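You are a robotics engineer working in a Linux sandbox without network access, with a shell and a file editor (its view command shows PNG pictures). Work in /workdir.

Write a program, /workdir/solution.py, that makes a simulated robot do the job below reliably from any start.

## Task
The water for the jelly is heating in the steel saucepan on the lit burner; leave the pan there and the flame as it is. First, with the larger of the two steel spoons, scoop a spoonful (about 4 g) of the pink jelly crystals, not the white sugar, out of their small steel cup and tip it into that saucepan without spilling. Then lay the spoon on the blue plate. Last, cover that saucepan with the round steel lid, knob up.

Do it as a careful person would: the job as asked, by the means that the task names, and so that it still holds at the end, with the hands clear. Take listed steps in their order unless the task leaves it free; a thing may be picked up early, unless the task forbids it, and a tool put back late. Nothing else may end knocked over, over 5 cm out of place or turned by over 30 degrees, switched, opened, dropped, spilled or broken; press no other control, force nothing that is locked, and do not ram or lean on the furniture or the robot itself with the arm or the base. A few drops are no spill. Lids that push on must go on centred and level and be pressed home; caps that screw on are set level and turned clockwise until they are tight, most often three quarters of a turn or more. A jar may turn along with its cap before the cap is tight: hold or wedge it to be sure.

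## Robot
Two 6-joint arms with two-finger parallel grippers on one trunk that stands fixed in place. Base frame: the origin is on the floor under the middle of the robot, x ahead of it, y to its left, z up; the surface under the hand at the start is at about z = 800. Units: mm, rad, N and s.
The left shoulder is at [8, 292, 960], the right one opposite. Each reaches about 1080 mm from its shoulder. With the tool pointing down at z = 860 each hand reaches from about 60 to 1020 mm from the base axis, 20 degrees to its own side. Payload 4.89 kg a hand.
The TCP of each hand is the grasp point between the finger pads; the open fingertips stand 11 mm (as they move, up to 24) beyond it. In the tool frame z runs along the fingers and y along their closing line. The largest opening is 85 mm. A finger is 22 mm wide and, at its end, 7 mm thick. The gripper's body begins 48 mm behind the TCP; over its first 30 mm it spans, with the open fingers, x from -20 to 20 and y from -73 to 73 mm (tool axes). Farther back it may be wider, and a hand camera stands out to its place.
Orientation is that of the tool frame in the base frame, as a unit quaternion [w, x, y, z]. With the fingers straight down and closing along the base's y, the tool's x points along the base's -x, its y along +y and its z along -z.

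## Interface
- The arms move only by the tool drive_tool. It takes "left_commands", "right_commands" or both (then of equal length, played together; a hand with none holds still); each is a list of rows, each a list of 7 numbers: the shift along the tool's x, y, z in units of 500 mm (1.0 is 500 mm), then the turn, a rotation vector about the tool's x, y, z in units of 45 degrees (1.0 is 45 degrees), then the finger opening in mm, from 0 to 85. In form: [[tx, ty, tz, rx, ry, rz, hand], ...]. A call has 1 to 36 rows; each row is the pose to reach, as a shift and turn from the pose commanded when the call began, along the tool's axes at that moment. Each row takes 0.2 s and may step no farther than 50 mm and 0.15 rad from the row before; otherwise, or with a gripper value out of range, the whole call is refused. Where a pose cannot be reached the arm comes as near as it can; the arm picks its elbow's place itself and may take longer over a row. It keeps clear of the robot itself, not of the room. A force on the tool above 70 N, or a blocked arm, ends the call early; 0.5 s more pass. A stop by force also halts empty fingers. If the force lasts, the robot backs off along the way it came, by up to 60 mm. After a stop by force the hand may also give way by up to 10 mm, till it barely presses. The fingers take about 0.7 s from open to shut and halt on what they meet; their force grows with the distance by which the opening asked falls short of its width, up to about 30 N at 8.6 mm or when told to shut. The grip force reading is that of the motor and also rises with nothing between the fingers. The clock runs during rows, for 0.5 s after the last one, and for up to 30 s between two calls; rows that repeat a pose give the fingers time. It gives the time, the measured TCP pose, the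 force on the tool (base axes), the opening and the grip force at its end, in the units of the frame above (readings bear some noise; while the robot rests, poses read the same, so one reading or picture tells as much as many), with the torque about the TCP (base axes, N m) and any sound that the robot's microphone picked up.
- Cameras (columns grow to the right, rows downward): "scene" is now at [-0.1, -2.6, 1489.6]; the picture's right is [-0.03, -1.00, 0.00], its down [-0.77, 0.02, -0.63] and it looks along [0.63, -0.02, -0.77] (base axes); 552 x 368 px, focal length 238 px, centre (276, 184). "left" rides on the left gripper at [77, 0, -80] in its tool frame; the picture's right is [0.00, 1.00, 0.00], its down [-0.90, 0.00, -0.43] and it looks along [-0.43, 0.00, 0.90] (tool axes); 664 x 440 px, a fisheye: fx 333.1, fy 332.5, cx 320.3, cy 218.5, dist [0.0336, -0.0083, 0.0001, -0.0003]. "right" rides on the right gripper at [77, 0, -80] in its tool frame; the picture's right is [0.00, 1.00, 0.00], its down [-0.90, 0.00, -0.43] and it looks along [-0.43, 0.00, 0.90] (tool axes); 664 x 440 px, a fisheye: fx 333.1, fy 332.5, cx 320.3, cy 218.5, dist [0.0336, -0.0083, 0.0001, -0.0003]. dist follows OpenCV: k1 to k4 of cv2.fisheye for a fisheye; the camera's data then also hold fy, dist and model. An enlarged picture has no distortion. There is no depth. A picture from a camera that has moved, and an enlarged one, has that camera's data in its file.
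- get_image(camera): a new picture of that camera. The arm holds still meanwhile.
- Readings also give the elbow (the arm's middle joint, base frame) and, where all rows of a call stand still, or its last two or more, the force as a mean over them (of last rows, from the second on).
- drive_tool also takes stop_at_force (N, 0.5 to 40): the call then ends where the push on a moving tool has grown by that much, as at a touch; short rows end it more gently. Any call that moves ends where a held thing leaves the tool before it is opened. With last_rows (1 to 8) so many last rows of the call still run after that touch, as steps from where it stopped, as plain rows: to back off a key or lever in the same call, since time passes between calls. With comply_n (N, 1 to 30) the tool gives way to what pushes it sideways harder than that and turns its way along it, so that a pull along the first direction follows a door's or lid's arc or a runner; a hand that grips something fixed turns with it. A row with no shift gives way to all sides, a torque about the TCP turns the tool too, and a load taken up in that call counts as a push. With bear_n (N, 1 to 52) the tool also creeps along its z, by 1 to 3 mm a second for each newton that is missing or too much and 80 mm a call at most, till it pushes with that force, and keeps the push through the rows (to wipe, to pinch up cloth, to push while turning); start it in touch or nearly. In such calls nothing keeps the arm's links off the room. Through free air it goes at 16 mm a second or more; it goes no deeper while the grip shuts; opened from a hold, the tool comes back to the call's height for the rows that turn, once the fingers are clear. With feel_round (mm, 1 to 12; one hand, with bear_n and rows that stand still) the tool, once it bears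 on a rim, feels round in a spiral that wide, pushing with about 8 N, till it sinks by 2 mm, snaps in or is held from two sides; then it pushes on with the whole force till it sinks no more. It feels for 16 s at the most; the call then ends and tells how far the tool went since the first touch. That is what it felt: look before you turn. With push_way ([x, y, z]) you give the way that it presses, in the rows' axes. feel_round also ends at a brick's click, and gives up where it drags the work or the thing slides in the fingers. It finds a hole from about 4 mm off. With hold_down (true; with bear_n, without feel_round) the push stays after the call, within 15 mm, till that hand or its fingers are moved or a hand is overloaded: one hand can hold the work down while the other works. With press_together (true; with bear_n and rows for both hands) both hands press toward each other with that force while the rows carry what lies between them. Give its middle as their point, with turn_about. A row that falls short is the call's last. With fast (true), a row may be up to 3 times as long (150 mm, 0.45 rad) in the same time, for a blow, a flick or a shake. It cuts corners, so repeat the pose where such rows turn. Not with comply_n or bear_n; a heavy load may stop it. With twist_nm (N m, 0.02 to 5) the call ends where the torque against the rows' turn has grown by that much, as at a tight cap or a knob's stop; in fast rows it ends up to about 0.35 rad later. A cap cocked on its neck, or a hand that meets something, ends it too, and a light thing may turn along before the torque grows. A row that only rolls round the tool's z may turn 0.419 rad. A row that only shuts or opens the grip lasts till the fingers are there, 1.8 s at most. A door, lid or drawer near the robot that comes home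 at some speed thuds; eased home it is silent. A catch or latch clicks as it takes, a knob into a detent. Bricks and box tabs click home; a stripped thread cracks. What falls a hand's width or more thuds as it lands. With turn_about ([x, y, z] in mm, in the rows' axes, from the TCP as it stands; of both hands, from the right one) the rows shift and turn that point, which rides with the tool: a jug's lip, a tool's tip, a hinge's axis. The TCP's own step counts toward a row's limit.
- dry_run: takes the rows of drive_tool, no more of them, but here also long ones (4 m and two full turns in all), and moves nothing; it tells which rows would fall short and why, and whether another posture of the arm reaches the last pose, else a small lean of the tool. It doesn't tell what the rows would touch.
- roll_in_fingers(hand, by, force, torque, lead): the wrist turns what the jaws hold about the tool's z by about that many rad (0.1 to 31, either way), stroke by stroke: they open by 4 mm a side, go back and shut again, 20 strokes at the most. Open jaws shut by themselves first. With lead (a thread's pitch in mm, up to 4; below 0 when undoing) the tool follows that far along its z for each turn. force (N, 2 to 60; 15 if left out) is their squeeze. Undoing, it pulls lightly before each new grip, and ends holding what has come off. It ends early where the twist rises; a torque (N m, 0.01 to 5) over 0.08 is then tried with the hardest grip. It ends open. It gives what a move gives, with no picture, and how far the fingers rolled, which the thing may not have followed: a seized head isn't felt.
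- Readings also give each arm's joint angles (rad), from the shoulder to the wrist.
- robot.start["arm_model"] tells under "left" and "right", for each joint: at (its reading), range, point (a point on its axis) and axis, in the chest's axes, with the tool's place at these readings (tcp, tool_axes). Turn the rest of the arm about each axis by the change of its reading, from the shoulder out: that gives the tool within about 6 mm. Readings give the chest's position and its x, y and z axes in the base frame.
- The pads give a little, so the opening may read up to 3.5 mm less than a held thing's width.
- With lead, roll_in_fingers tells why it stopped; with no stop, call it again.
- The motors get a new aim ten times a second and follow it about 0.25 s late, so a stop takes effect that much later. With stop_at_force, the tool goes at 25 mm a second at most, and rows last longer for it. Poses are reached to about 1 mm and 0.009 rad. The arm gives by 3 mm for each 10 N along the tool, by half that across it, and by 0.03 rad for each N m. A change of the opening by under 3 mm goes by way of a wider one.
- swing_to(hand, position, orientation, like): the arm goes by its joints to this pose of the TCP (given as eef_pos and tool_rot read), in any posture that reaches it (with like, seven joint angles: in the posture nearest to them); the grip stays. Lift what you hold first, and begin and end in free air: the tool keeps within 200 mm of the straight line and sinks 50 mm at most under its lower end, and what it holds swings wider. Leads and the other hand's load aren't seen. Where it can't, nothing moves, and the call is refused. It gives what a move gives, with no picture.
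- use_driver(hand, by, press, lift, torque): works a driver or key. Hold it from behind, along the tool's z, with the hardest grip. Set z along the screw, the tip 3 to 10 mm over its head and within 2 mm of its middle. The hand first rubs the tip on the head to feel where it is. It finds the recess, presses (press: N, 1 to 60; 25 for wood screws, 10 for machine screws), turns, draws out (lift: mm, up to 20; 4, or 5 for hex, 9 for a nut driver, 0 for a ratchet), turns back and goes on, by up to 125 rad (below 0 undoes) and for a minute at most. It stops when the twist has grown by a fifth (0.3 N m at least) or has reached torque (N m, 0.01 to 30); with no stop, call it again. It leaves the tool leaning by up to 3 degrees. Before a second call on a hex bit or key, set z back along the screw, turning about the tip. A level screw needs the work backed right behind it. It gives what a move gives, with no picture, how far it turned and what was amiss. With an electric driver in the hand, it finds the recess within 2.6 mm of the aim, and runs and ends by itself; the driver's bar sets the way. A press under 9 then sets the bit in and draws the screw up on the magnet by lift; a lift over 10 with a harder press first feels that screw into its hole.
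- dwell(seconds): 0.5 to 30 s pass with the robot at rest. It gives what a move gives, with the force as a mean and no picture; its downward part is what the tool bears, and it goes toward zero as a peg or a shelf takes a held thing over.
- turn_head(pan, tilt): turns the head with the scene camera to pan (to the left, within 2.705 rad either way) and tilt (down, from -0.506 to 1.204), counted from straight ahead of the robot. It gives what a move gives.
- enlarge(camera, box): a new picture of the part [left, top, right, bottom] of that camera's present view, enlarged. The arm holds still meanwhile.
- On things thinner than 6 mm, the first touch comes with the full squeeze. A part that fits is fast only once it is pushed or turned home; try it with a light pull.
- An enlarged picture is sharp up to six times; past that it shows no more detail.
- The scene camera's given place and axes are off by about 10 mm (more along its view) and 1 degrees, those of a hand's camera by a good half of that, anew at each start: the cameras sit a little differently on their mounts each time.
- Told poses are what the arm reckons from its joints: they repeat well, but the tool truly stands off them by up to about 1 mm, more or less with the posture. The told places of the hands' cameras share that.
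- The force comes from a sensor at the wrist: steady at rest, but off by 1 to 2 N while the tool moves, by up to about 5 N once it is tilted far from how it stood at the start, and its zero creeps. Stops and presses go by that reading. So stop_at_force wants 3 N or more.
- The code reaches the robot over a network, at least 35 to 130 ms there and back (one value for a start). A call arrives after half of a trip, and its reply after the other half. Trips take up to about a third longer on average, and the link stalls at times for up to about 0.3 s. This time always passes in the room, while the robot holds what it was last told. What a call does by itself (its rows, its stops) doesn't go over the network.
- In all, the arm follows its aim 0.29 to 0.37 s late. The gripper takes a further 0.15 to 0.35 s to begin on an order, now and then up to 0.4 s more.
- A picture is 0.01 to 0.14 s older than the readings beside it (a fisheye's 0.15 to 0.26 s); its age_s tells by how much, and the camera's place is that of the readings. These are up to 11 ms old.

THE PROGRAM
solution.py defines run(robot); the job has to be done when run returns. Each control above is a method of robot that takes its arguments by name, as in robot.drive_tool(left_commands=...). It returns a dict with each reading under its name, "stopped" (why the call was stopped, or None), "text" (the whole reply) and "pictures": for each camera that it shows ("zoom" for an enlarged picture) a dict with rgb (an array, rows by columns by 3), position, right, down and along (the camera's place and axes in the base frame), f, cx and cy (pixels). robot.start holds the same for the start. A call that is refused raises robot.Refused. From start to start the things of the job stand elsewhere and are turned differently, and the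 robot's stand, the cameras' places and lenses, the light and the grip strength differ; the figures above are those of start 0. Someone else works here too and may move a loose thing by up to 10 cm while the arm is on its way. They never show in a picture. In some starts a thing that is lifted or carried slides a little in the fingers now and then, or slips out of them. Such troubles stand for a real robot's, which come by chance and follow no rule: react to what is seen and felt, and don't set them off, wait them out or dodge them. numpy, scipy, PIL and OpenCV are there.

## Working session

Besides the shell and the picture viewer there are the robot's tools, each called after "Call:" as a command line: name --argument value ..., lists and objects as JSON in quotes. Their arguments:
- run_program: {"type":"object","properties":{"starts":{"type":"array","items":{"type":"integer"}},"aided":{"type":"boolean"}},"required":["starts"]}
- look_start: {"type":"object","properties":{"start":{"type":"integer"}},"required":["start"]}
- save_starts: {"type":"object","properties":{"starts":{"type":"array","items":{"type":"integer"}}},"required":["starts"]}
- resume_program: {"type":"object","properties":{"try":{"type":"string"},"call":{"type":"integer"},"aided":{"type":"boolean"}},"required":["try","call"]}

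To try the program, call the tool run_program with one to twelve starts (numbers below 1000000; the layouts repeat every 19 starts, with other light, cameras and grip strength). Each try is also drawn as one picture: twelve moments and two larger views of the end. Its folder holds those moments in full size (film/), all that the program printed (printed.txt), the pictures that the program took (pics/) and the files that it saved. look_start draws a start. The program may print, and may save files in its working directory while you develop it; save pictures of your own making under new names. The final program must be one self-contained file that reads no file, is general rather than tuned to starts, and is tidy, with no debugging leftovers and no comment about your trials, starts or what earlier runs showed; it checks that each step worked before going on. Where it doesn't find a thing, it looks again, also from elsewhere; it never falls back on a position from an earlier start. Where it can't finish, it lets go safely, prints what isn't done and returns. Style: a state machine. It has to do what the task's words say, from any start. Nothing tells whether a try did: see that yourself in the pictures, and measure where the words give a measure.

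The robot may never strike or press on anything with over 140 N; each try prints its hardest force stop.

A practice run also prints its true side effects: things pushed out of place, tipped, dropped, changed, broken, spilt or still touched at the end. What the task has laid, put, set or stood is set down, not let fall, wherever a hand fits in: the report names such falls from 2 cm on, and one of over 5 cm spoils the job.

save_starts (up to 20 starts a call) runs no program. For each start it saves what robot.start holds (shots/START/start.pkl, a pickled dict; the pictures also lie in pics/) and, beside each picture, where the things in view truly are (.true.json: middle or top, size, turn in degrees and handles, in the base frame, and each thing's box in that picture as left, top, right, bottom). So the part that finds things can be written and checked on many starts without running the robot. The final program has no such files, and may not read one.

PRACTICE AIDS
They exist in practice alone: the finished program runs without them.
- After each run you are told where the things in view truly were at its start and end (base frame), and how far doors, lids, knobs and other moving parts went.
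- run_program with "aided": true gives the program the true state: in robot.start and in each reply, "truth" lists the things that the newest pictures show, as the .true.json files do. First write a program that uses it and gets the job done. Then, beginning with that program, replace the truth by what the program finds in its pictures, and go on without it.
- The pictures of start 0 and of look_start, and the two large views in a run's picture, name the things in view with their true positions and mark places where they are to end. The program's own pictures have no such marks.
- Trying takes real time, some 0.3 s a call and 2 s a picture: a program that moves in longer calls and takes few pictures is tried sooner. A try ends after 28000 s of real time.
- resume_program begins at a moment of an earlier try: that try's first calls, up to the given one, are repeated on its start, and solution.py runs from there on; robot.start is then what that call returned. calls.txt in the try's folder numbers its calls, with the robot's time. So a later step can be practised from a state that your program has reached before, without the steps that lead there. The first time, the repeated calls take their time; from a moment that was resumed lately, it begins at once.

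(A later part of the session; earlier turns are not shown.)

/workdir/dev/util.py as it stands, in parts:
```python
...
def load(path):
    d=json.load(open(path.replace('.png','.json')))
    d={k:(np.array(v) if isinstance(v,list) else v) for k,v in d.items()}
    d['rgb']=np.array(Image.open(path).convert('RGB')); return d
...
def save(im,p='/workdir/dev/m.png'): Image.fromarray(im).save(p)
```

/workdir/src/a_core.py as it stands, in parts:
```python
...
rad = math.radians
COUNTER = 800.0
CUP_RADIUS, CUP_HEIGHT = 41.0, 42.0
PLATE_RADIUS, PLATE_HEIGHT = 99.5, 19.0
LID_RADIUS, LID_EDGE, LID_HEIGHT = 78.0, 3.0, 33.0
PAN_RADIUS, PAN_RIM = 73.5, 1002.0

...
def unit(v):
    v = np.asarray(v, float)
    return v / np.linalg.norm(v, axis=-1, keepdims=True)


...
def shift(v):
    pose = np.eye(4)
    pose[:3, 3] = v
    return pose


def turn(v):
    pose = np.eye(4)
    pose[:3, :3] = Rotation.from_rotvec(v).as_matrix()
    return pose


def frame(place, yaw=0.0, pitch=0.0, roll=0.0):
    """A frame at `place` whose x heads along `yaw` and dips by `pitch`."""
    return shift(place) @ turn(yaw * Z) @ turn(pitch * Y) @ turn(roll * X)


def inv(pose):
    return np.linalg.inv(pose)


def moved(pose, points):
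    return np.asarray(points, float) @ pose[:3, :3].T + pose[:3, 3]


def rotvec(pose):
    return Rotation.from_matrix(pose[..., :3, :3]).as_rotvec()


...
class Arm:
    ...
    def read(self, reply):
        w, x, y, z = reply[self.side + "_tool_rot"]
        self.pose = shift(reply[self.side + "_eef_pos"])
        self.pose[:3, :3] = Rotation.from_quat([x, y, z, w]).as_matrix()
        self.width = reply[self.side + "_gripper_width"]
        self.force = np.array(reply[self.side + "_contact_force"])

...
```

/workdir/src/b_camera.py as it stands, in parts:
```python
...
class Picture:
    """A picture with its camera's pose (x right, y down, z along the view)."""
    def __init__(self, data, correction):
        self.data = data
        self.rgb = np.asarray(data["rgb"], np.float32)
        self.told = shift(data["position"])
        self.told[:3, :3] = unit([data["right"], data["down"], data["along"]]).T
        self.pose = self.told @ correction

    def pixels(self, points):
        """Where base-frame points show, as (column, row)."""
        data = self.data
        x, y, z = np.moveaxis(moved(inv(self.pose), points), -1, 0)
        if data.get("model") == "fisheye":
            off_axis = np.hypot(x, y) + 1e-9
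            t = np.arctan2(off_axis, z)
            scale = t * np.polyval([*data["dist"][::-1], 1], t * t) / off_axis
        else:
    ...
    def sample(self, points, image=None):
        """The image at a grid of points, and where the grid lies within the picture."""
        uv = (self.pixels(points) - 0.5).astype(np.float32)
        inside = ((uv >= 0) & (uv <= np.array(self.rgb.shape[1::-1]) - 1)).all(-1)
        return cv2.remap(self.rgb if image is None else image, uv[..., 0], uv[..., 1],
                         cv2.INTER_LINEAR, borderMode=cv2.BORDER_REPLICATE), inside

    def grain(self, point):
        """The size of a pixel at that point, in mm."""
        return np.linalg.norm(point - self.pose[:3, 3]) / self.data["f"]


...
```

Call:
run_program --starts '[0,1,2,3,6,8,9,11,14,17]' --aided true

```text
start 0: the program ran to its end; ended at 52 s after 34 calls; force stops 0; side effects: none; picture: runs/007_start0/film.png
truly, at the start (base frame, mm): steel spoon middle [485.0, -45.0, 809.0], turned 3.0 degrees; steel cup of jelly crystals middle [496.0, 60.0, 821.0], turned 147.0 degrees; steel saucepan middle [797.0, 6.0, 970.0], turned 175.0 degrees; side plate middle [467.0, -272.0, 810.0], turned -16.0 degrees; saucepan lid middle [493.0, 371.0, 816.0], turned -9.0 degrees
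truly, at the end (base frame, mm): steel spoon middle [485.0, -45.0, 809.0], turned 3.0 degrees; steel cup of jelly crystals middle [496.0, 60.0, 821.0], turned 147.0 degrees; steel saucepan middle [797.0, 6.0, 970.0], turned 175.0 degrees; side plate middle [467.0, -272.0, 810.0], turned -16.0 degrees; saucepan lid middle [493.0, 371.0, 816.0], turned -9.0 degrees; pan support middle [858.0, 4.0, 901.0], turned -90.0 degrees; burner head middle [858.0, 4.0, 884.0], turned -90.0 degrees; drip tray middle [858.0, 4.0, 884.0], turned -90.0 degrees; left burner knob middle [679.0, 3.0, 856.0], turned to 90.0 degrees (shut 0.0, open 140.0); gas stove middle [855.0, -188.0, 845.0], turned -90.0 degrees
truly, parts that move: left burner knob turns from 0 (shut) to 140 (open) degrees: 90 at the start, 90 to 90 on the way, 90 at the end; right burner knob turns from 0 (shut) to 140 (open) degrees: 0 at the start, 0 to 0 on the way, 0 at the end
panr 1 right arm: no clear way

start 1: the program ran to its end; ended at 54 s after 32 calls; force stops 0; side effects: none; picture: runs/007_start1/film.png
truly, at the start (base frame, mm): steel spoon middle [601.0, -66.0, 809.0], turned 26.0 degrees; steel cup of jelly crystals middle [649.0, 79.0, 821.0], turned 169.0 degrees; steel saucepan middle [847.0, 6.0, 970.0], turned 175.0 degrees; side plate middle [575.0, -282.0, 810.0], turned 145.0 degrees; saucepan lid middle [528.0, 299.0, 816.0], turned -44.0 degrees
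truly, at the end (base frame, mm): steel spoon middle [601.0, -66.0, 809.0], turned 26.0 degrees; steel cup of jelly crystals middle [649.0, 79.0, 821.0], turned 169.0 degrees; steel saucepan middle [847.0, 6.0, 970.0], turned 175.0 degrees; side plate middle [575.0, -282.0, 810.0], turned 145.0 degrees; saucepan lid middle [528.0, 299.0, 816.0], turned -44.0 degrees; pan support middle [908.0, 4.0, 901.0], turned -90.0 degrees; drip tray middle [908.0, 4.0, 884.0], turned -90.0 degrees; left burner knob middle [729.0, 3.0, 856.0], turned to 90.0 degrees (shut 0.0, open 140.0); gas stove middle [905.0, -188.0, 845.0], turned -90.0 degrees
truly, parts that move: left burner knob turns from 0 (shut) to 140 (open) degrees: 90 at the start, 90 to 90 on the way, 90 at the end; right burner knob turns from 0 (shut) to 140 (open) degrees: 0 at the start, 0 to 0 on the way, 0 at the end
panr 0 right arm: no clear way
panr 1 right arm: no clear way

start 2: the program ran to its end; ended at 51 s after 34 calls; force stops 0; side effects: none; picture: runs/007_start2/film.png
truly, at the start (base frame, mm): steel spoon middle [440.0, -112.0, 809.0], turned -11.0 degrees; steel cup of jelly crystals middle [515.0, 89.0, 821.0], turned 121.0 degrees; steel saucepan middle [797.0, 6.0, 970.0], turned 175.0 degrees; side plate middle [535.0, -320.0, 810.0], turned 73.0 degrees; saucepan lid middle [504.0, 361.0, 816.0], turned -59.0 degrees; left burner knob middle [679.0, 3.0, 856.0], turned to 90.0 degrees (shut 0.0, open 140.0)
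truly, at the end (base frame, mm): steel spoon middle [440.0, -112.0, 809.0], turned -11.0 degrees; steel cup of jelly crystals middle [515.0, 89.0, 821.0], turned 121.0 degrees; steel saucepan middle [797.0, 6.0, 970.0], turned 175.0 degrees; side plate middle [535.0, -320.0, 810.0], turned 73.0 degrees; saucepan lid middle [504.0, 361.0, 816.0], turned -59.0 degrees; pan support middle [858.0, 4.0, 901.0], turned -90.0 degrees; burner head middle [858.0, 4.0, 884.0], turned -90.0 degrees; drip tray middle [858.0, 4.0, 884.0], turned -90.0 degrees; left burner knob middle [679.0, 3.0, 856.0], turned to 90.0 degrees (shut 0.0, open 140.0); gas stove middle [855.0, -188.0, 845.0], turned -90.0 degrees
truly, parts that move: left burner knob turns from 0 (shut) to 140 (open) degrees: 90 at the start, 90 to 90 on the way, 90 at the end; right burner knob turns from 0 (shut) to 140 (open) degrees: 0 at the start, 0 to 0 on the way, 0 at the end
panr 1 right arm: no clear way

start 3: the program ran to its end; ended at 54 s after 36 calls; force stops 0; side effects: none; picture: runs/007_start3/film.png
truly, at the start (base frame, mm): steel spoon middle [491.0, -31.0, 809.0], turned 15.0 degrees; steel cup of jelly crystals middle [466.0, 97.0, 821.0], turned 178.0 degrees; steel saucepan middle [747.0, 6.0, 970.0], turned 175.0 degrees; side plate middle [424.0, -254.0, 810.0], turned -41.0 degrees; saucepan lid middle [465.0, 424.0, 816.0], turned 54.0 degrees; right burner knob middle [629.0, -352.0, 856.0], turned to 0.0 degrees (shut 0.0, open 140.0); left burner knob middle [629.0, 3.0, 856.0], turned to 90.0 degrees (shut 0.0, open 140.0); pan support middle [806.0, -351.0, 901.0], turned -90.0 degrees; burner head middle [806.0, -351.0, 884.0], turned -90.0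 degrees; gas stove middle [805.0, -188.0, 845.0], turned -90.0 degrees
truly, at the end (base frame, mm): steel spoon middle [491.0, -31.0, 809.0], turned 15.0 degrees; steel cup of jelly crystals middle [466.0, 97.0, 821.0], turned 178.0 degrees; steel saucepan middle [747.0, 6.0, 970.0], turned 175.0 degrees; side plate middle [424.0, -254.0, 810.0], turned -41.0 degrees; saucepan lid middle [465.0, 424.0, 816.0], turned 54.0 degrees; pan support middle [808.0, 4.0, 901.0], turned -90.0 degrees; drip tray middle [808.0, 4.0, 884.0], turned -90.0 degrees; left burner knob middle [629.0, 3.0, 856.0], turned to 90.0 degrees (shut 0.0, open 140.0); gas stove middle [805.0, -188.0, 845.0], turned -90.0 degrees
truly, parts that move: right burner knob turns from 0 (shut) to 140 (open) degrees: 0 at the start, 0 to 0 on the way, 0 at the end; left burner knob turns from 0 (shut) to 140 (open) degrees: 90 at the start, 90 to 90 on the way, 90 at the end

start 6: the program ran to its end; ended at 56 s after 34 calls; force stops 0; side effects: none; picture: runs/007_start6/film.png
truly, at the start (base frame, mm): steel spoon middle [636.0, 19.0, 809.0], turned -3.0 degrees; steel cup of jelly crystals middle [462.0, 103.0, 821.0], turned -129.0 degrees; steel saucepan middle [847.0, 6.0, 970.0], turned 175.0 degrees; side plate middle [619.0, -133.0, 810.0], turned 94.0 degrees; saucepan lid middle [515.0, 364.0, 816.0], turned 91.0 degrees
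truly, at the end (base frame, mm): steel spoon middle [636.0, 19.0, 809.0], turned -3.0 degrees; steel cup of jelly crystals middle [462.0, 103.0, 821.0], turned -129.0 degrees; steel saucepan middle [847.0, 6.0, 970.0], turned 175.0 degrees; side plate middle [619.0, -133.0, 810.0], turned 94.0 degrees; saucepan lid middle [515.0, 364.0, 816.0], turned 91.0 degrees; pan support middle [908.0, 4.0, 901.0], turned -90.0 degrees; drip tray middle [908.0, 4.0, 884.0], turned -90.0 degrees; left burner knob middle [729.0, 3.0, 856.0], turned to 90.0 degrees (shut 0.0, open 140.0); gas stove middle [905.0, -188.0, 845.0], turned -90.0 degrees
truly, parts that move: left burner knob turns from 0 (shut) to 140 (open) degrees: 90 at the start, 90 to 90 on the way, 90 at the end; right burner knob turns from 0 (shut) to 140 (open) degrees: 0 at the start, 0 to 0 on the way, 0 at the end
panr 1 right arm: no clear way

start 8: the program ran to its end; ended at 53 s after 34 calls; force stops 0; side effects: none; picture: runs/007_start8/film.png
truly, at the start (base frame, mm): steel spoon middle [428.0, 12.0, 809.0], turned 79.0 degrees; steel cup of jelly crystals middle [452.0, 285.0, 821.0], turned 144.0 degrees; steel saucepan middle [797.0, 56.0, 970.0], turned 175.0 degrees; side plate middle [549.0, -230.0, 810.0], turned 85.0 degrees; saucepan lid middle [448.0, 552.0, 816.0], turned -70.0 degrees; round cake mould middle [745.0, 365.0, 829.0], turned -90.0 degrees; right burner knob middle [679.0, -302.0, 856.0], turned to 0.0 degrees (shut 0.0, open 140.0); left burner knob middle [679.0, 53.0, 856.0], turned to 90.0 degrees (shut 0.0, open 140.0); banana slice middle [696.0, 568.0, 818.0], turned -41.0 degrees
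truly, at the end (base frame, mm): steel spoon middle [428.0, 12.0, 809.0], turned 79.0 degrees; steel cup of jelly crystals middle [452.0, 285.0, 821.0], turned 144.0 degrees; steel saucepan middle [797.0, 56.0, 970.0], turned 175.0 degrees; side plate middle [549.0, -230.0, 810.0], turned 85.0 degrees; saucepan lid middle [448.0, 552.0, 816.0], turned -70.0 degrees; pan support middle [858.0, 54.0, 901.0], turned -90.0 degrees; burner head middle [858.0, 54.0, 884.0], turned -90.0 degrees; drip tray middle [858.0, 54.0, 884.0], turned -90.0 degrees; left burner knob middle [679.0, 53.0, 856.0], turned to 90.0 degrees (shut 0.0, open 140.0); gas stove middle [855.0, -138.0, 845.0], turned -90.0 degrees
truly, parts that move: right burner knob turns from 0 (shut) to 140 (open) degrees: 0 at the start, 0 to 0 on the way, 0 at the end; left burner knob turns from 0 (shut) to 140 (open) degrees: 90 at the start, 90 to 90 on the way, 90 at the end
panr 1 right arm: no clear way

start 9: the program ran to its end; ended at 54 s after 36 calls; force stops 0; side effects: none; picture: runs/007_start9/film.png
truly, at the start (base frame, mm): steel spoon middle [391.0, -94.0, 809.0], turned 5.0 degrees; steel cup of jelly crystals middle [512.0, 36.0, 821.0], turned 162.0 degrees; steel saucepan middle [747.0, -44.0, 970.0], turned 175.0 degrees; side plate middle [405.0, -250.0, 810.0], turned -4.0 degrees; saucepan lid middle [425.0, 241.0, 816.0], turned -127.0 degrees; right burner knob middle [629.0, -402.0, 856.0], turned to 0.0 degrees (shut 0.0, open 140.0); left burner knob middle [629.0, -47.0, 856.0], turned to 90.0 degrees (shut 0.0, open 140.0)
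truly, at the end (base frame, mm): steel spoon middle [391.0, -94.0, 809.0], turned 5.0 degrees; steel cup of jelly crystals middle [512.0, 36.0, 821.0], turned 162.0 degrees; steel saucepan middle [747.0, -44.0, 970.0], turned 175.0 degrees; side plate middle [405.0, -250.0, 810.0], turned -4.0 degrees; saucepan lid middle [425.0, 241.0, 816.0], turned -127.0 degrees; pan support middle [808.0, -46.0, 901.0], turned -90.0 degrees; drip tray middle [808.0, -46.0, 884.0], turned -90.0 degrees; left burner knob middle [629.0, -47.0, 856.0], turned to 90.0 degrees (shut 0.0, open 140.0); gas stove middle [805.0, -238.0, 845.0], turned -90.0 degrees
truly, parts that move: right burner knob turns from 0 (shut) to 140 (open) degrees: 0 at the start, 0 to 0 on the way, 0 at the end; left burner knob turns from 0 (shut) to 140 (open) degrees: 90 at the start, 90 to 90 on the way, 90 at the end

start 11: the program ran to its end; ended at 56 s after 36 calls; force stops 0; side effects: none; picture: runs/007_start11/film.png
truly, at the start (base frame, mm): steel spoon middle [449.0, 41.0, 809.0], turned 173.0 degrees; steel cup of jelly crystals middle [399.0, 165.0, 821.0], turned -55.0 degrees; steel saucepan middle [747.0, 56.0, 970.0], turned 175.0 degrees; side plate middle [462.0, -169.0, 810.0], turned -76.0 degrees; saucepan lid middle [446.0, 372.0, 816.0], turned 107.0 degrees; right burner knob middle [629.0, -302.0, 856.0], turned to 0.0 degrees (shut 0.0, open 140.0); left burner knob middle [629.0, 53.0, 856.0], turned to 90.0 degrees (shut 0.0, open 140.0)
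truly, at the end (base frame, mm): steel spoon middle [449.0, 41.0, 809.0], turned 173.0 degrees; steel cup of jelly crystals middle [399.0, 165.0, 821.0], turned -55.0 degrees; steel saucepan middle [747.0, 56.0, 970.0], turned 175.0 degrees; side plate middle [462.0, -169.0, 810.0], turned -76.0 degrees; saucepan lid middle [446.0, 372.0, 816.0], turned 107.0 degrees; pan support middle [808.0, 54.0, 901.0], turned -90.0 degrees; burner head middle [808.0, 54.0, 884.0], turned -90.0 degrees; drip tray middle [808.0, 54.0, 884.0], turned -90.0 degrees; left burner knob middle [629.0, 53.0, 856.0], turned to 90.0 degrees (shut 0.0, open 140.0); gas stove middle [805.0, -138.0, 845.0], turned -90.0 degrees
truly, parts that move: right burner knob turns from 0 (shut) to 140 (open) degrees: 0 at the start, 0 to 0 on the way, 0 at the end; left burner knob turns from 0 (shut) to 140 (open) degrees: 90 at the start, 90 to 90 on the way, 90 at the end

start 14: the program ran to its end; ended at 53 s after 34 calls; force stops 0; side effects: none; picture: runs/007_start14/film.png
truly, at the start (base frame, mm): steel spoon middle [578.0, 25.0, 809.0], turned 84.0 degrees; steel cup of jelly crystals middle [465.0, 105.0, 821.0], turned -70.0 degrees; steel saucepan middle [797.0, 6.0, 970.0], turned 175.0 degrees; side plate middle [454.0, -306.0, 810.0], turned 87.0 degrees; saucepan lid middle [532.0, 373.0, 816.0], turned -110.0 degrees
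truly, at the end (base frame, mm): steel spoon middle [578.0, 25.0, 809.0], turned 84.0 degrees; steel cup of jelly crystals middle [465.0, 105.0, 821.0], turned -70.0 degrees; steel saucepan middle [797.0, 6.0, 970.0], turned 175.0 degrees; side plate middle [454.0, -306.0, 810.0], turned 87.0 degrees; saucepan lid middle [532.0, 373.0, 816.0], turned -110.0 degrees; pan support middle [858.0, 4.0, 901.0], turned -90.0 degrees; burner head middle [858.0, 4.0, 884.0], turned -90.0 degrees; drip tray middle [858.0, 4.0, 884.0], turned -90.0 degrees; left burner knob middle [679.0, 3.0, 856.0], turned to 90.0 degrees (shut 0.0, open 140.0); gas stove middle [855.0, -188.0, 845.0], turned -90.0 degrees
truly, parts that move: left burner knob turns from 0 (shut) to 140 (open) degrees: 90 at the start, 90 to 90 on the way, 90 at the end; right burner knob turns from 0 (shut) to 140 (open) degrees: 0 at the start, 0 to 0 on the way, 0 at the end
panr 1 right arm: no clear way

start 17: the program ran to its end; ended at 52 s after 34 calls; force stops 0; side effects: none; picture: runs/007_start17/film.png
truly, at the start (base frame, mm): steel spoon middle [548.0, -20.0, 809.0], turned 18.0 degrees; steel cup of jelly crystals middle [502.0, 171.0, 821.0], turned -47.0 degrees; steel saucepan middle [797.0, 56.0, 970.0], turned 175.0 degrees; side plate middle [472.0, -230.0, 810.0], turned -75.0 degrees; saucepan lid middle [542.0, 570.0, 816.0], turned 5.0 degrees; left burner knob middle [679.0, 53.0, 856.0], turned to 90.0 degrees (shut 0.0, open 140.0)
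truly, at the end (base frame, mm): steel spoon middle [548.0, -20.0, 809.0], turned 18.0 degrees; steel cup of jelly crystals middle [502.0, 171.0, 821.0], turned -47.0 degrees; steel saucepan middle [797.0, 56.0, 970.0], turned 175.0 degrees; side plate middle [472.0, -230.0, 810.0], turned -75.0 degrees; saucepan lid middle [542.0, 570.0, 816.0], turned 5.0 degrees; pan support middle [858.0, 54.0, 901.0], turned -90.0 degrees; burner head middle [858.0, 54.0, 884.0], turned -90.0 degrees; drip tray middle [858.0, 54.0, 884.0], turned -90.0 degrees; left burner knob middle [679.0, 53.0, 856.0], turned to 90.0 degrees (shut 0.0, open 140.0); gas stove middle [855.0, -138.0, 845.0], turned -90.0 degrees
truly, parts that move: left burner knob turns from 0 (shut) to 140 (open) degrees: 90 at the start, 90 to 90 on the way, 90 at the end; right burner knob turns from 0 (shut) to 140 (open) degrees: 0 at the start, 0 to 0 on the way, 0 at the end
panr 1 right arm: no clear way
```

```bash
cd /workdir; ls runs/007_start0; cat > dev/u2.py <<'E'
import pickle, sys, glob, numpy as np, cv2, types, time
from PIL import Image
np.set_printoptions(precision=2,suppress=True,linewidth=160)
S=types.ModuleType('S'); exec(''.join(open(f).read() for f in sorted(glob.glob('/workdir/src/*.py'))),S.__dict__)
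globals().update({k:v for k,v in S.__dict__.items() if not k.startswith('__')})
STARTS=[0,1,2,3,6,8,9,11,14,17]
def views(s): return pickle.load(open(f'/workdir/runs/007_start{s}/views.pkl','rb'))
def tile(ims,cols,w,out='/workdir/dev/m.png'):
    ims=[Image.fromarray(np.clip(i,0,255).astype(np.uint8)).convert('RGB') for i in ims]
    ims=[i.resize((w,int(i.height*w/i.width)),Image.LANCZOS) for i in ims]; h=max(i.height for i in ims)
    W=Image.new('RGB',(w*cols,h*((len(ims)+cols-1)//cols)))
    for k,i in enumerate(ims): W.paste(i,(w*(k%cols),h*(k//cols)))
    W.save(out)
E
cd dev; python3 - <<'E'
from u2 import *
v=views(8)
tile([v[k]['rgb'] for k in v if k!='truth'],5,300)
E
```

```text
calls.txt
film
film.png
pics
printed.txt
solution.py
views.pkl
```

View /workdir/dev/m.png

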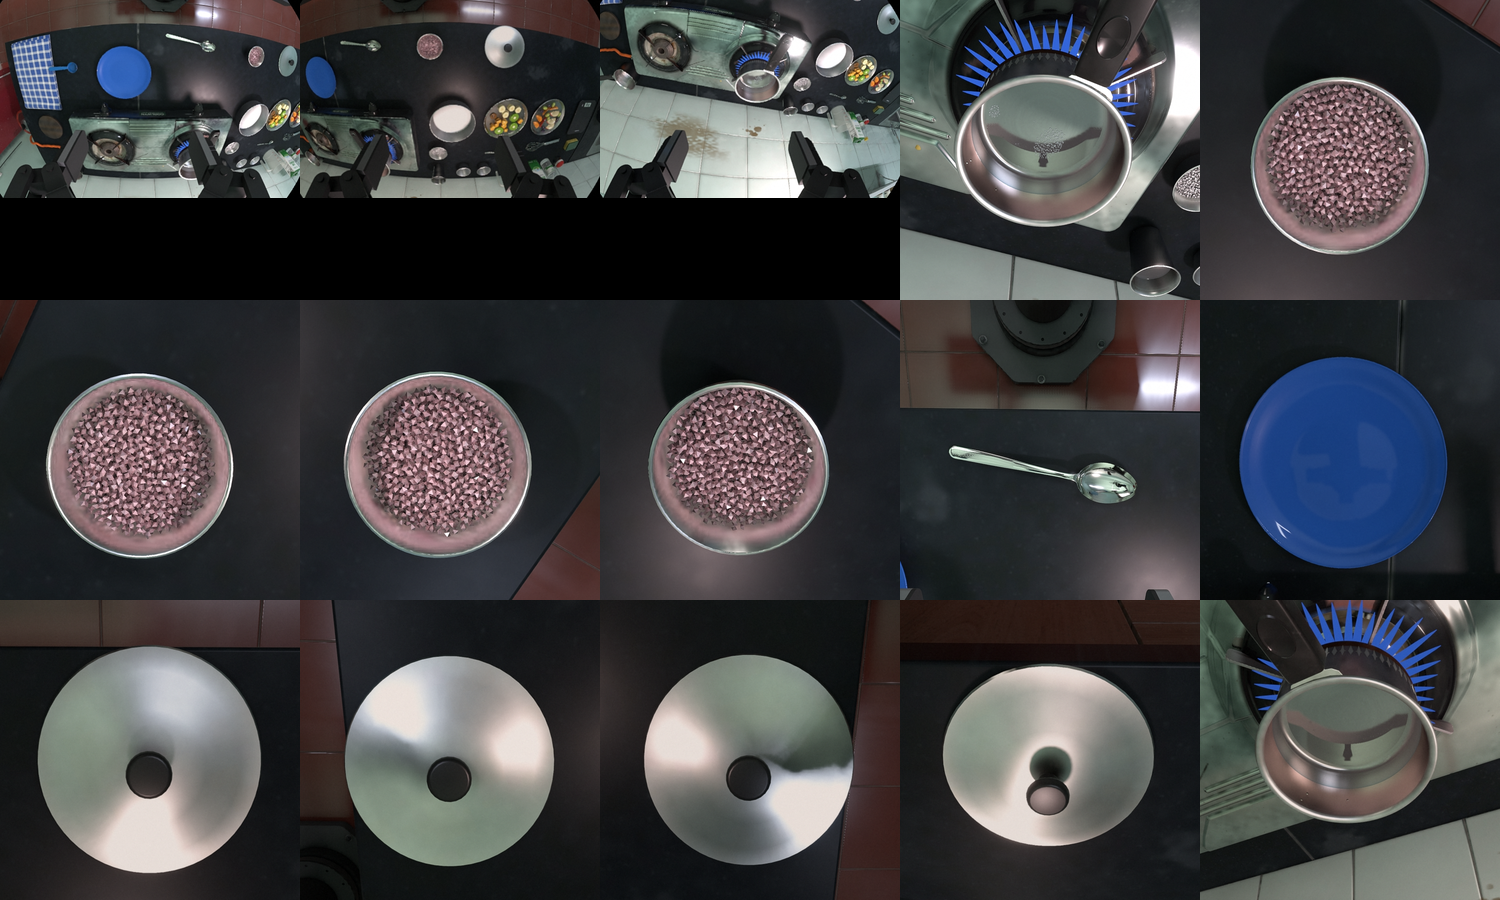

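```bash
cd /workdir; python3 - <<'E'
s=open('src/b_camera.py').read()
s=s.replace('''    def grain(self, point):''','''    def rays(self, points):
        """The directions to base-frame points in the camera's own axes."""
        return unit(moved(inv(self.pose), points))

    def grain(self, point):''')
s=s.replace('''        self.pose = self.told @ correction

''','''        self.pose = self.told @ correction

    def lightness(self):
        return np.log(self.rgb.mean(-1) + 12)

    def blueness(self):
        red, green, blue = np.moveaxis(self.rgb, -1, 0)
        return 2 * (blue - np.maximum(red, green)) / (blue + 30)

''',1)
open('src/b_camera.py','w').write(s)
E
cat > src/c_rims.py <<'E'


# ---------------------------------------------------------------- round things

def on_plane(eye, rays, height):
    """Where rays, given in the axes of a camera at `eye`, meet a level plane."""
    ways = rays @ eye[:3, :3].T
    return eye[:3, 3] + ways * ((height - eye[2, 3]) / ways[:, 2:])


def peak_places(profiles, allowed):
    """For each row, the place (to a fraction of a sample) and height of its allowed peak."""
    rows = np.arange(len(profiles))
    best = np.clip(np.where(allowed, profiles, -np.inf).argmax(1), 1, profiles.shape[1] - 2)
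    before, here, after = (profiles[rows, best + k] for k in (-1, 0, 1))
    nudge = 0.5 * (after - before) / np.maximum(2 * here - before - after, 1e-6)
    return best + np.clip(nudge, -1, 1), here


def trace_rim(picture, image, centre, radius, reach, spread=3.0):
    """Find a level round edge, lighter within, up to `reach` from where it is expected.

    Returns rays to points on it and the share of the round on which it shows.
    """
    angles = np.linspace(0, 2 * math.pi, 120, endpoint=False)
    ways = np.stack([np.cos(angles), np.sin(angles), 0 * angles], axis=1)
    centre, grain = np.array(centre, float), picture.grain(centre)
    for reach, spread, step in ((reach, spread, max(reach / 14, 0.7)), (2.0, 1.5, 0.4)):
        pitch = step / 2
        radii = radius + np.arange(-reach * 1.5 - spread - 4, reach * 1.5 + spread + 4, pitch)
        strip, inside = picture.sample(centre + radii[None, :, None] * ways[:, None], image)
        blur = max(0.7 * step, 0.9 * grain)
        smooth = cv2.GaussianBlur(strip, (0, 1), blur / pitch)
        fall = -np.gradient(smooth, pitch, axis=1) * blur * 2.5 * inside
        offsets = np.arange(-reach, reach + step / 2, step)
        dx, dy, dr = (v.reshape(-1, 1) for v in np.meshgrid(
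            offsets, offsets, np.arange(-spread, spread + step / 2, step)))
        sideways = dx * ways[:, 1] - dy * ways[:, 0]
        curve = (dx * ways[:, 0] + dy * ways[:, 1]
                 + np.sqrt(np.maximum((radius + dr) ** 2 - sideways ** 2, 0)))
        index = np.clip(np.rint((curve - radii[0]) / pitch).astype(int), 0, len(radii) - 1)
        best = np.tanh(fall / 0.6)[np.arange(len(angles)), index].sum(1).argmax()
        places, strength = peak_places(fall, np.abs(radii - curve[best][:, None]) < 2 * step + 0.2)
        points = centre + (radii[0] + places * pitch)[:, None] * ways
        centre, radius = centre + (dx[best, 0], dy[best, 0], 0), radius + dr[best, 0]
    shows = strength > 0.1
    return picture.rays(points[shows]), shows.mean()


def fit_rim(sights, centre, radius, correction, calibrate=False, height_doubt=0.05):
    """Fit a level circle to (picture, rays) pairs, and with `calibrate` the camera's mount.

    Returns the centre, the mount's correction and the worst picture's median misfit.
    """
    doubt = np.array([50, 50, height_doubt, *[4.0] * 3, *[0.007] * 3])[:9 if calibrate else 3]

    def unpack(p):
        p = p * doubt
        return centre + p[:3], shift(p[3:6]) @ turn(p[6:]) if calibrate else correction

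    def misfits(p):
        middle, mount = unpack(p)
        return [np.linalg.norm(on_plane(picture.told @ mount, rays, middle[2]) - middle, axis=1)
                - radius for picture, rays in sights]

    def residuals(p):
        return np.concatenate([*misfits(p), 0.5 * p])

    best = least_squares(residuals, np.zeros(len(doubt)), loss="soft_l1", f_scale=0.5).x
    return (*unpack(best), max(np.median(np.abs(m)) for m in misfits(best)))
E
cd dev; cat > t_cal.py <<'E'
from u2 import *
from scipy.optimize import least_squares
I=np.eye(4); CORR={}
def free(sights,c,R,corr=None):
    def f(p):
        m=corr if corr is not None else shift(p[4:7]*4)@turn(p[7:10]*.007)
        return np.concatenate([np.linalg.norm(on_plane(pic.told@m,r,c[2]+p[2])-c-p[:3],axis=1)-R-p[3] for pic,r in sights]+[.5*p[4:]])
    return least_squares(f,np.zeros(10),loss='soft_l1',f_scale=.5).x
for name,key,R,h in (('cup','steel cup of jelly crystals',CUP_RADIUS,CUP_HEIGHT),('lid','saucepan lid',LID_RADIUS,LID_EDGE)):
    for s in STARTS:
        v=views(s); c=np.array([*v['truth'][key]['centre'][:2],800+h])
        sights=[];sh=[]
        for k in range(4):
            pic=Picture(v[f'{name}{k}'],I); r,share=trace_rim(pic,pic.lightness(),c,R,14); sights.append((pic,r)); sh.append(share)
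        m,corr,mis=fit_rim(sights,c,R,I,True); CORR[s,name]=corr
        print(name,s,np.array(sh),m-c,corr[:3,3],np.degrees(rotvec(corr)),round(mis,2),'free',free(sights,c,R)[:4])
pickle.dump(CORR,open('corr.pkl','wb'))
E
python3 t_cal.py
```

```text
cup 0 [1. 1. 1. 1.] [ 0.92 -1.35  1.14] [-0.29  0.3   5.61] [-0.   -0.21 -0.56] 0.7 free [ 0.91 -1.38 -1.11  1.47]
cup 1 [1. 1. 1. 1.] [-0.22  0.89  2.13] [ 1.42  1.41 -5.67] [0.5  0.03 0.26] 0.63 free [-0.31  0.88  0.43  1.31]
cup 2 [1. 1. 1. 1.] [0.46 0.45 1.05] [ 7.71 -3.68  3.26] [-0.23  0.27 -0.49] 0.67 free [ 0.4   0.39 -0.79  1.36]
cup 3 [1. 1. 1. 1.] [ 0.44 -1.02  1.6 ] [ 5.28 -0.22 -7.77] [ 0.24 -0.29  0.37] 0.67 free [ 0.37 -1.07 -0.45  1.42]
cup 6 [1. 1. 1. 1.] [0.79 0.18 0.33] [-1.72 -4.23  7.8 ] [-0.47  0.17 -1.49] 0.65 free [ 0.72  0.14 -2.15  1.58]
cup 8 [1. 1. 1. 1.] [1.87 0.56 0.81] [ 5.88 -4.94  4.5 ] [ 0.02 -0.09 -0.49] 0.62 free [ 1.82  0.51 -1.63  1.47]
cup 9 [1. 1. 1. 1.] [-0.75 -0.52  1.65] [-1.48  2.9   5.48] [0.05 0.41 0.78] 0.69 free [-0.85 -0.56 -0.2   1.37]
cup 11 [1. 1. 1. 1.] [-0.98  1.35  3.88] [ 7.29 -7.94 -6.63] [-0.35  0.07  0.53] 0.67 free [-1.06  1.33  1.58  1.48]
cup 14 [1. 1. 1. 1.] [ 1.02 -0.89  1.55] [-4.94 -0.74 -0.27] [0.33 0.53 1.12] 0.66 free [ 0.98 -0.96 -0.76  1.45]
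cup 17 [1.   1.   1.   0.99] [0.65 0.69 0.31] [-1.33 -1.03  2.85] [-0.47 -0.6   0.69] 0.54 free [ 0.59  0.62 -1.15  1.13]
lid 0 [1. 1. 1. 1.] [ 0.26 -1.15  1.91] [-1.11  5.72  1.61] [ 0.04  0.49 -0.49] 0.28 free [ 0.18 -1.14  2.69  0.18]
lid 1 [1. 1. 1. 1.] [0.27 0.56 1.8 ] [-2.82 -0.59 -1.03] [-0.13  0.27 -0.73] 0.21 free [0.2  0.57 2.43 0.25]
lid 2 [1. 1. 1. 1.] [ 0.55 -0.11  2.18] [ -8.21   3.26 -18.26] [ 0.79  0.7  -0.37] 0.22 free [ 0.48 -0.11  2.86  0.2 ]
lid 3 [1. 1. 1. 1.] [ 0.16 -0.56  0.09] [-3.17 -2.96 -2.72] [-0.42  0.24  0.19] 0.38 free [ 0.1  -0.56  0.7   0.29]
lid 6 [1. 1. 1. 1.] [1.33 0.27 1.39] [-1.14  0.18 -5.38] [0.32 0.3  0.28] 0.24 free [ 1.26  0.28  2.13 -0.06]
lid 8 [1. 1. 1. 1.] [ 1.36 -0.14 -0.06] [ 2.73 -4.88  7.84] [ 0.33  0.06 -1.55] 0.25 free [ 1.41 -0.14 -0.56 -0.22]
lid 9 [1. 1. 1. 1.] [-0.44 -0.21  0.02] [ 4.43 -5.62  3.92] [-0.66 -0.65 -0.08] 0.55 free [-0.47 -0.21  0.66 -0.24]
lid 11 [1. 1. 1. 1.] [0.3  0.89 0.34] [1.13 0.42 8.08] [ 0.94  0.66 -0.67] 0.18 free [0.22 0.9  0.98 0.29]
lid 14 [1. 1. 1. 1.] [ 0.62 -0.8   2.29] [-5.51  1.38 -2.22] [0.29 0.55 0.33] 0.25 free [ 0.55 -0.8   2.93  0.27]
lid 17 [1. 1. 1. 1.] [-0.01  0.41  2.02] [ 3.43  1.3  -2.87] [ 0.7  -0.54  0.34] 0.29 free [-0.08  0.4   2.73  0.24]
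```

```bash
cd /workdir; python3 - <<'E'
s=open('src/c_rims.py').read()
s=s.replace('''def trace_rim(picture, image, centre, radius, reach, spread=3.0):
    """Find a level round edge, lighter within, up to `reach` from where it is expected.

    Returns rays to points on it and the share of the round on which it shows.
''','''def trace_rim(picture, image, centre, radius, reach, spread=3.0, line=False):
    """Find a level round edge, lighter within, up to `reach` from where it is expected.

    With `line` it is a light line instead.  Returns rays to points on it and the share of
    the round on which it shows.
''')
s=s.replace('''        blur = max(0.7 * step, 0.9 * grain)
        smooth = cv2.GaussianBlur(strip, (0, 1), blur / pitch)
        fall = -np.gradient(smooth, pitch, axis=1) * blur * 2.5 * inside
''','''        blur = max(0.7 * step, 0.9 * grain, 1.3 * line)
        fall = cv2.GaussianBlur(strip, (0, 1), blur / pitch)
        for _ in range(1 + line):
            fall = np.gradient(fall, pitch, axis=1) * blur
        fall *= -2.5 * inside
''')
s=s.replace('''def fit_rim(sights, centre, radius, correction, calibrate=False, height_doubt=0.05):''','''def fit_rim(sights, centre, radius, correction, calibrate=False, height_doubt=0.0):''')
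s=s.replace('''    doubt = np.array([50, 50, height_doubt, *[4.0] * 3, *[0.007] * 3])[:9 if calibrate else 3]''','''    doubt = np.array([50, 50, height_doubt, 4, 4, 7, 0.01, 0.01, 0.01])[:9 if calibrate else 3]''')
open('src/c_rims.py','w').write(s)
s=open('src/a_core.py').read()
s=s.replace('CUP_RADIUS, CUP_HEIGHT = 41.0, 42.0','CUP_RADIUS, CUP_HEIGHT = 42.4, 41.5').replace('78.0, 3.0, 33.0','78.1, 4.7, 33.0')
open('src/a_core.py','w').write(s)
E
cd dev; python3 t_cal.py | cut -d' ' -f1,2,7- | awk 'NR%3==0'; cat > t_pan.py <<'E'
from u2 import *
from scipy.optimize import least_squares
CORR=pickle.load(open('corr.pkl','rb')); ims=[]
for s in STARTS:
    v=views(s); t=v['truth']['steel saucepan']['centre']; c=np.array([t[0]+62,t[1]-3,1002.]); sights=[]; sh=[]
    for n in ('panr0','panr1','panl0'):
        if n not in v: continue
        pic=Picture(v[n],CORR[s,'lid' if 'panl' in n else 'cup'])
        r,share=trace_rim(pic,pic.lightness(),c,68,16,6,True); sights.append((pic,r)); sh.append(share)
        if s in (0,3,6):
            im=pic.rgb.copy()
            for u in pic.pixels(on_plane(pic.pose,r,1002)): cv2.circle(im,tuple(u.astype(int)),2,(255,0,0),-1)
            ims.append(im)
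    f=lambda p: np.concatenate([np.linalg.norm(on_plane(pic.pose,r,c[2]+p[2])-c-p[:3],axis=1)-68-p[3] for pic,r in sights])
    o=least_squares(f,np.zeros(4),loss='soft_l1',f_scale=.5); print(s,np.array(sh),c+o.x[:3]-[t[0],t[1],0],68+o.x[3],np.median(abs(o.fun)))
    t=v['truth']['side plate']['centre']; c=np.array([t[0],t[1],819.]); pic=Picture(v['plate0'],CORR[s,'cup'])
    r,share=trace_rim(pic,pic.blueness(),c,99.5,14); m,_,mis=fit_rim([(pic,r)],c,99.5,CORR[s,'cup'],height_doubt=20); print('      plate',share,m-c,mis)
tile(ims,3,400)
E
python3 t_pan.py
```

```text
cup 2 [0.38 0.37 0.  ] [ 7.98 -3.33 -2.44] [-0.33  0.28 -0.61] 0.16 free [ 0.4   0.39 -0.32 -0.03]
cup 8 [1.73 0.46 0.  ] [ 6.21 -4.58 -1.3 ] [-0.09 -0.12 -0.51] 0.15 free [ 1.82  0.51 -1.13  0.07]
cup 14 [ 0.97 -0.96  0.  ] [-5.15 -0.37 -5.64] [0.26 0.54 1.12] 0.07 free [ 0.98 -0.96 -0.21  0.05]
lid 1 [0.28 0.56 0.  ] [-2.84 -0.64 -1.3 ] [-0.14  0.28 -0.76] 0.21 free [0.2  0.57 0.74 0.17]
lid 6 [1.29 0.28 0.  ] [-1.16  0.48 -6.  ] [0.34 0.29 0.3 ] 0.17 free [ 1.25  0.28  0.45 -0.17]
lid 11   1.   0.97] [0.17 0.91 0.  ] [1.03 1.52 6.48] [ 1.01  0.69 -0.69] 0.2 free [ 0.23  0.91 -0.61  0.19]
0 [1. 1.] [ 70.12  -6.85 990.56] 72.03052144172356 0.8381465244590975
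      plate 1.0 [ 1.59 -2.52  3.06] 0.19939666384647126
1 [1.] [-126.68   81.12 1254.99] 3.691294357111019e-05 2.9316825589376094e-07
      plate 1.0 [-0.99 -0.25  4.06] 0.2560645450894228
2 [1. 1.] [ 69.72  -4.59 989.96] 72.21979021684375 0.46510859826214457
      plate 1.0 [ 0.86 -0.88  3.97] 0.18708807221846513
3 [1. 1. 1.] [ 68.81  -6.32 992.56] 71.82747810682444 0.49471413526767805
      plate 1.0 [ 0.31 -2.3   4.57] 0.17731013934123752
6 [1. 1.] [ 69.99  -4.67 990.51] 72.05130628173823 0.47451471583119265
      plate 1.0 [ 1.76 -0.35  2.14] 0.18281047376849102
8 [1. 1.] [ 68.85  -5.98 993.71] 71.31900612831456 1.0597719863367532
      plate 1.0 [ 2.33 -1.57  3.51] 0.17997312436142465
9 [1. 1. 1.] [ 67.84  -6.22 991.94] 71.81035212149013 0.501438107863271
      plate 1.0 [-1.01 -1.86  4.47] 0.20329413243141659
11 [1. 1. 1.] [ 68.36  -3.21 992.83] 71.99284320079803 0.522262273058729
      plate 1.0 [-0.57 -0.26  4.14] 0.1934633581938101
14 [1. 1.] [ 71.5   -5.33 989.11] 72.39045914466142 0.5747077240584417
      plate 1.0 [ 0.84 -1.41  4.15] 0.18007010039477933
17 [1. 1.] [ 67.27  -4.58 992.18] 71.49540523054884 0.6260211656348598
      plate 1.0 [ 0.82 -0.94  3.37] 0.16283780651266255
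```

View /workdir/dev/m.png

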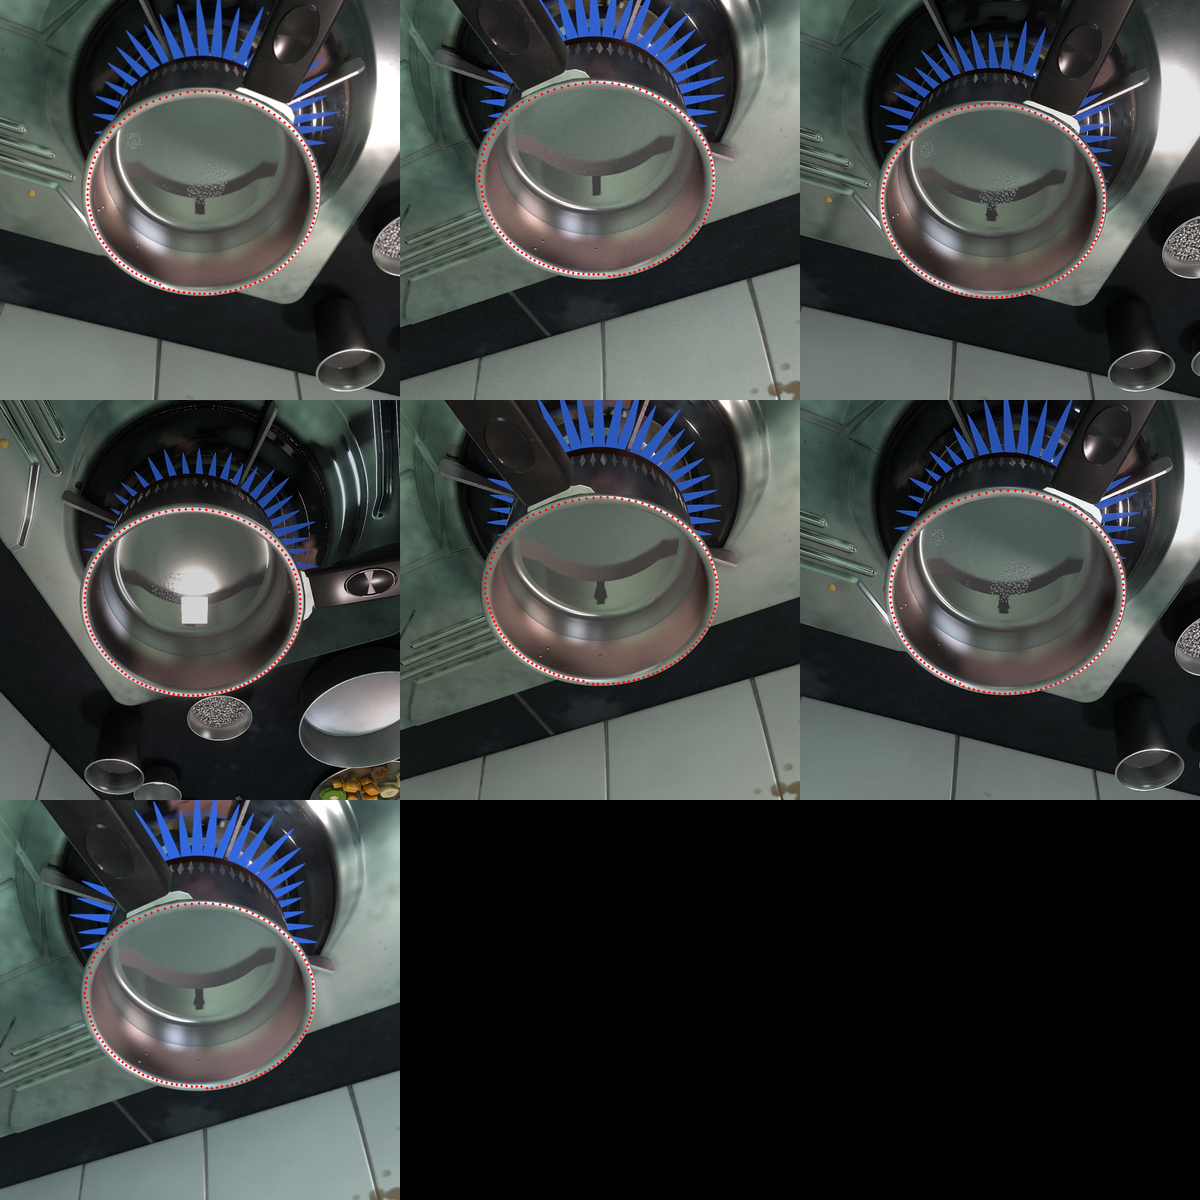

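```bash
cd /workdir; sed -i 's/PLATE_RADIUS, PLATE_HEIGHT = 99.5, 19.0/PLATE_RADIUS, PLATE_HEIGHT = 100.6, 19.5/; s/PAN_RADIUS, PAN_RIM = 73.5, 1002.0/PAN_RADIUS, PAN_RIM = 72.0, 991.5/' src/a_core.py; cd dev; python3 - <<'E'
from u2 import *
from scipy.optimize import minimize
CORR=pickle.load(open('corr.pkl','rb'))
xs=np.arange(-102,102,.2); ys=np.arange(-25,25,.2)
zs=np.interp(xs,[-95,-78,-60,-20,15,25,33,42,60,95],[2.5,1.3,2.5,9.3,15.5,16.5,15.5,12.5,11.5,12.5])
P=np.stack(np.broadcast_arrays(xs[None,:],ys[:,None],zs[None,:]),-1)
acc=[];ref=None
for s in STARTS:
    v=views(s); t=v['truth']['steel spoon']; pic=Picture(v['spoon0'],CORR[s,'cup']); L=pic.lightness()
    g=lambda p: pic.sample(moved(frame([*t['centre'][:2],800],rad(t['yaw']))@frame([p[0],p[1],0],p[2]/100),P),L)[0]
    nz=lambda a: np.clip((a-np.median(a))/1.0,0,1)
    if ref is None:
        o=minimize(lambda p: ((nz(g([0,*p]))-nz(g([0,*p]))[::-1])**2).mean(),[0,0],method='Nelder-Mead',options=dict(initial_simplex=[[0,0],[1,0],[0,1]],xatol=.02)); p=[0,*o.x]; ref=nz(g(p))
    else:
        p=minimize(lambda p: ((nz(g(p))-ref)**2).mean(),[0,0,0],method='Nelder-Mead',options=dict(initial_simplex=np.vstack([np.zeros(3),np.eye(3)]),xatol=.03)).x
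    acc.append(nz(g(p))); print(s,np.array(p),end=' ')
A=np.mean(acc,0); print()
print([(x,round(float((A[:,int((x+102)*5)]>.5).sum()*.1),1)) for x in (-94,-93,-91,-88,-80,-70,-60,-40,-20,-8,0,15,25,30,33,35,37,40,45,50,55,60,65,70,75,80,85,88,90,92,93,94,95)])
r=xs[A[120:130].mean(0)>.5]; print(r.min(),r.max())
tile([A*255]+[a*255 for a in acc[1:6]],2,700)
E
```

```text
0 [ 0.   -2.22  0.16] 1 [-0.56  1.25  1.31] 2 [-0.31 -0.07  1.7 ] 3 [ 0.13 -1.89  0.46] 6 [ 1.36 -0.61  2.57] 8 [-2.2  -1.71  0.73] 9 [-3.85 -1.91 -0.33] 11 [-0.64 -0.75 -0.6 ] 14 [-2.1  -2.36 -2.25] 17 [ 0.05 -0.59 -0.24] 
[(-94, 1.5), (-93, 3.4), (-91, 5.3), (-88, 6.3), (-80, 6.2), (-70, 6.1), (-60, 5.9), (-40, 5.2), (-20, 4.2), (-8, 3.7), (0, 3.3), (15, 2.5), (25, 2.5), (30, 3.2), (33, 3.2), (35, 2.9), (37, 4.0), (40, 5.6), (45, 10.8), (50, 16.4), (55, 17.5), (60, 18.4), (65, 14.9), (70, 15.8), (75, 15.4), (80, 15.6), (85, 14.1), (88, 8.8), (90, 9.6), (92, 8.7), (93, 7.9), (94, 6.0), (95, 2.5)]
-93.99999999999989 95.00000000000279
```

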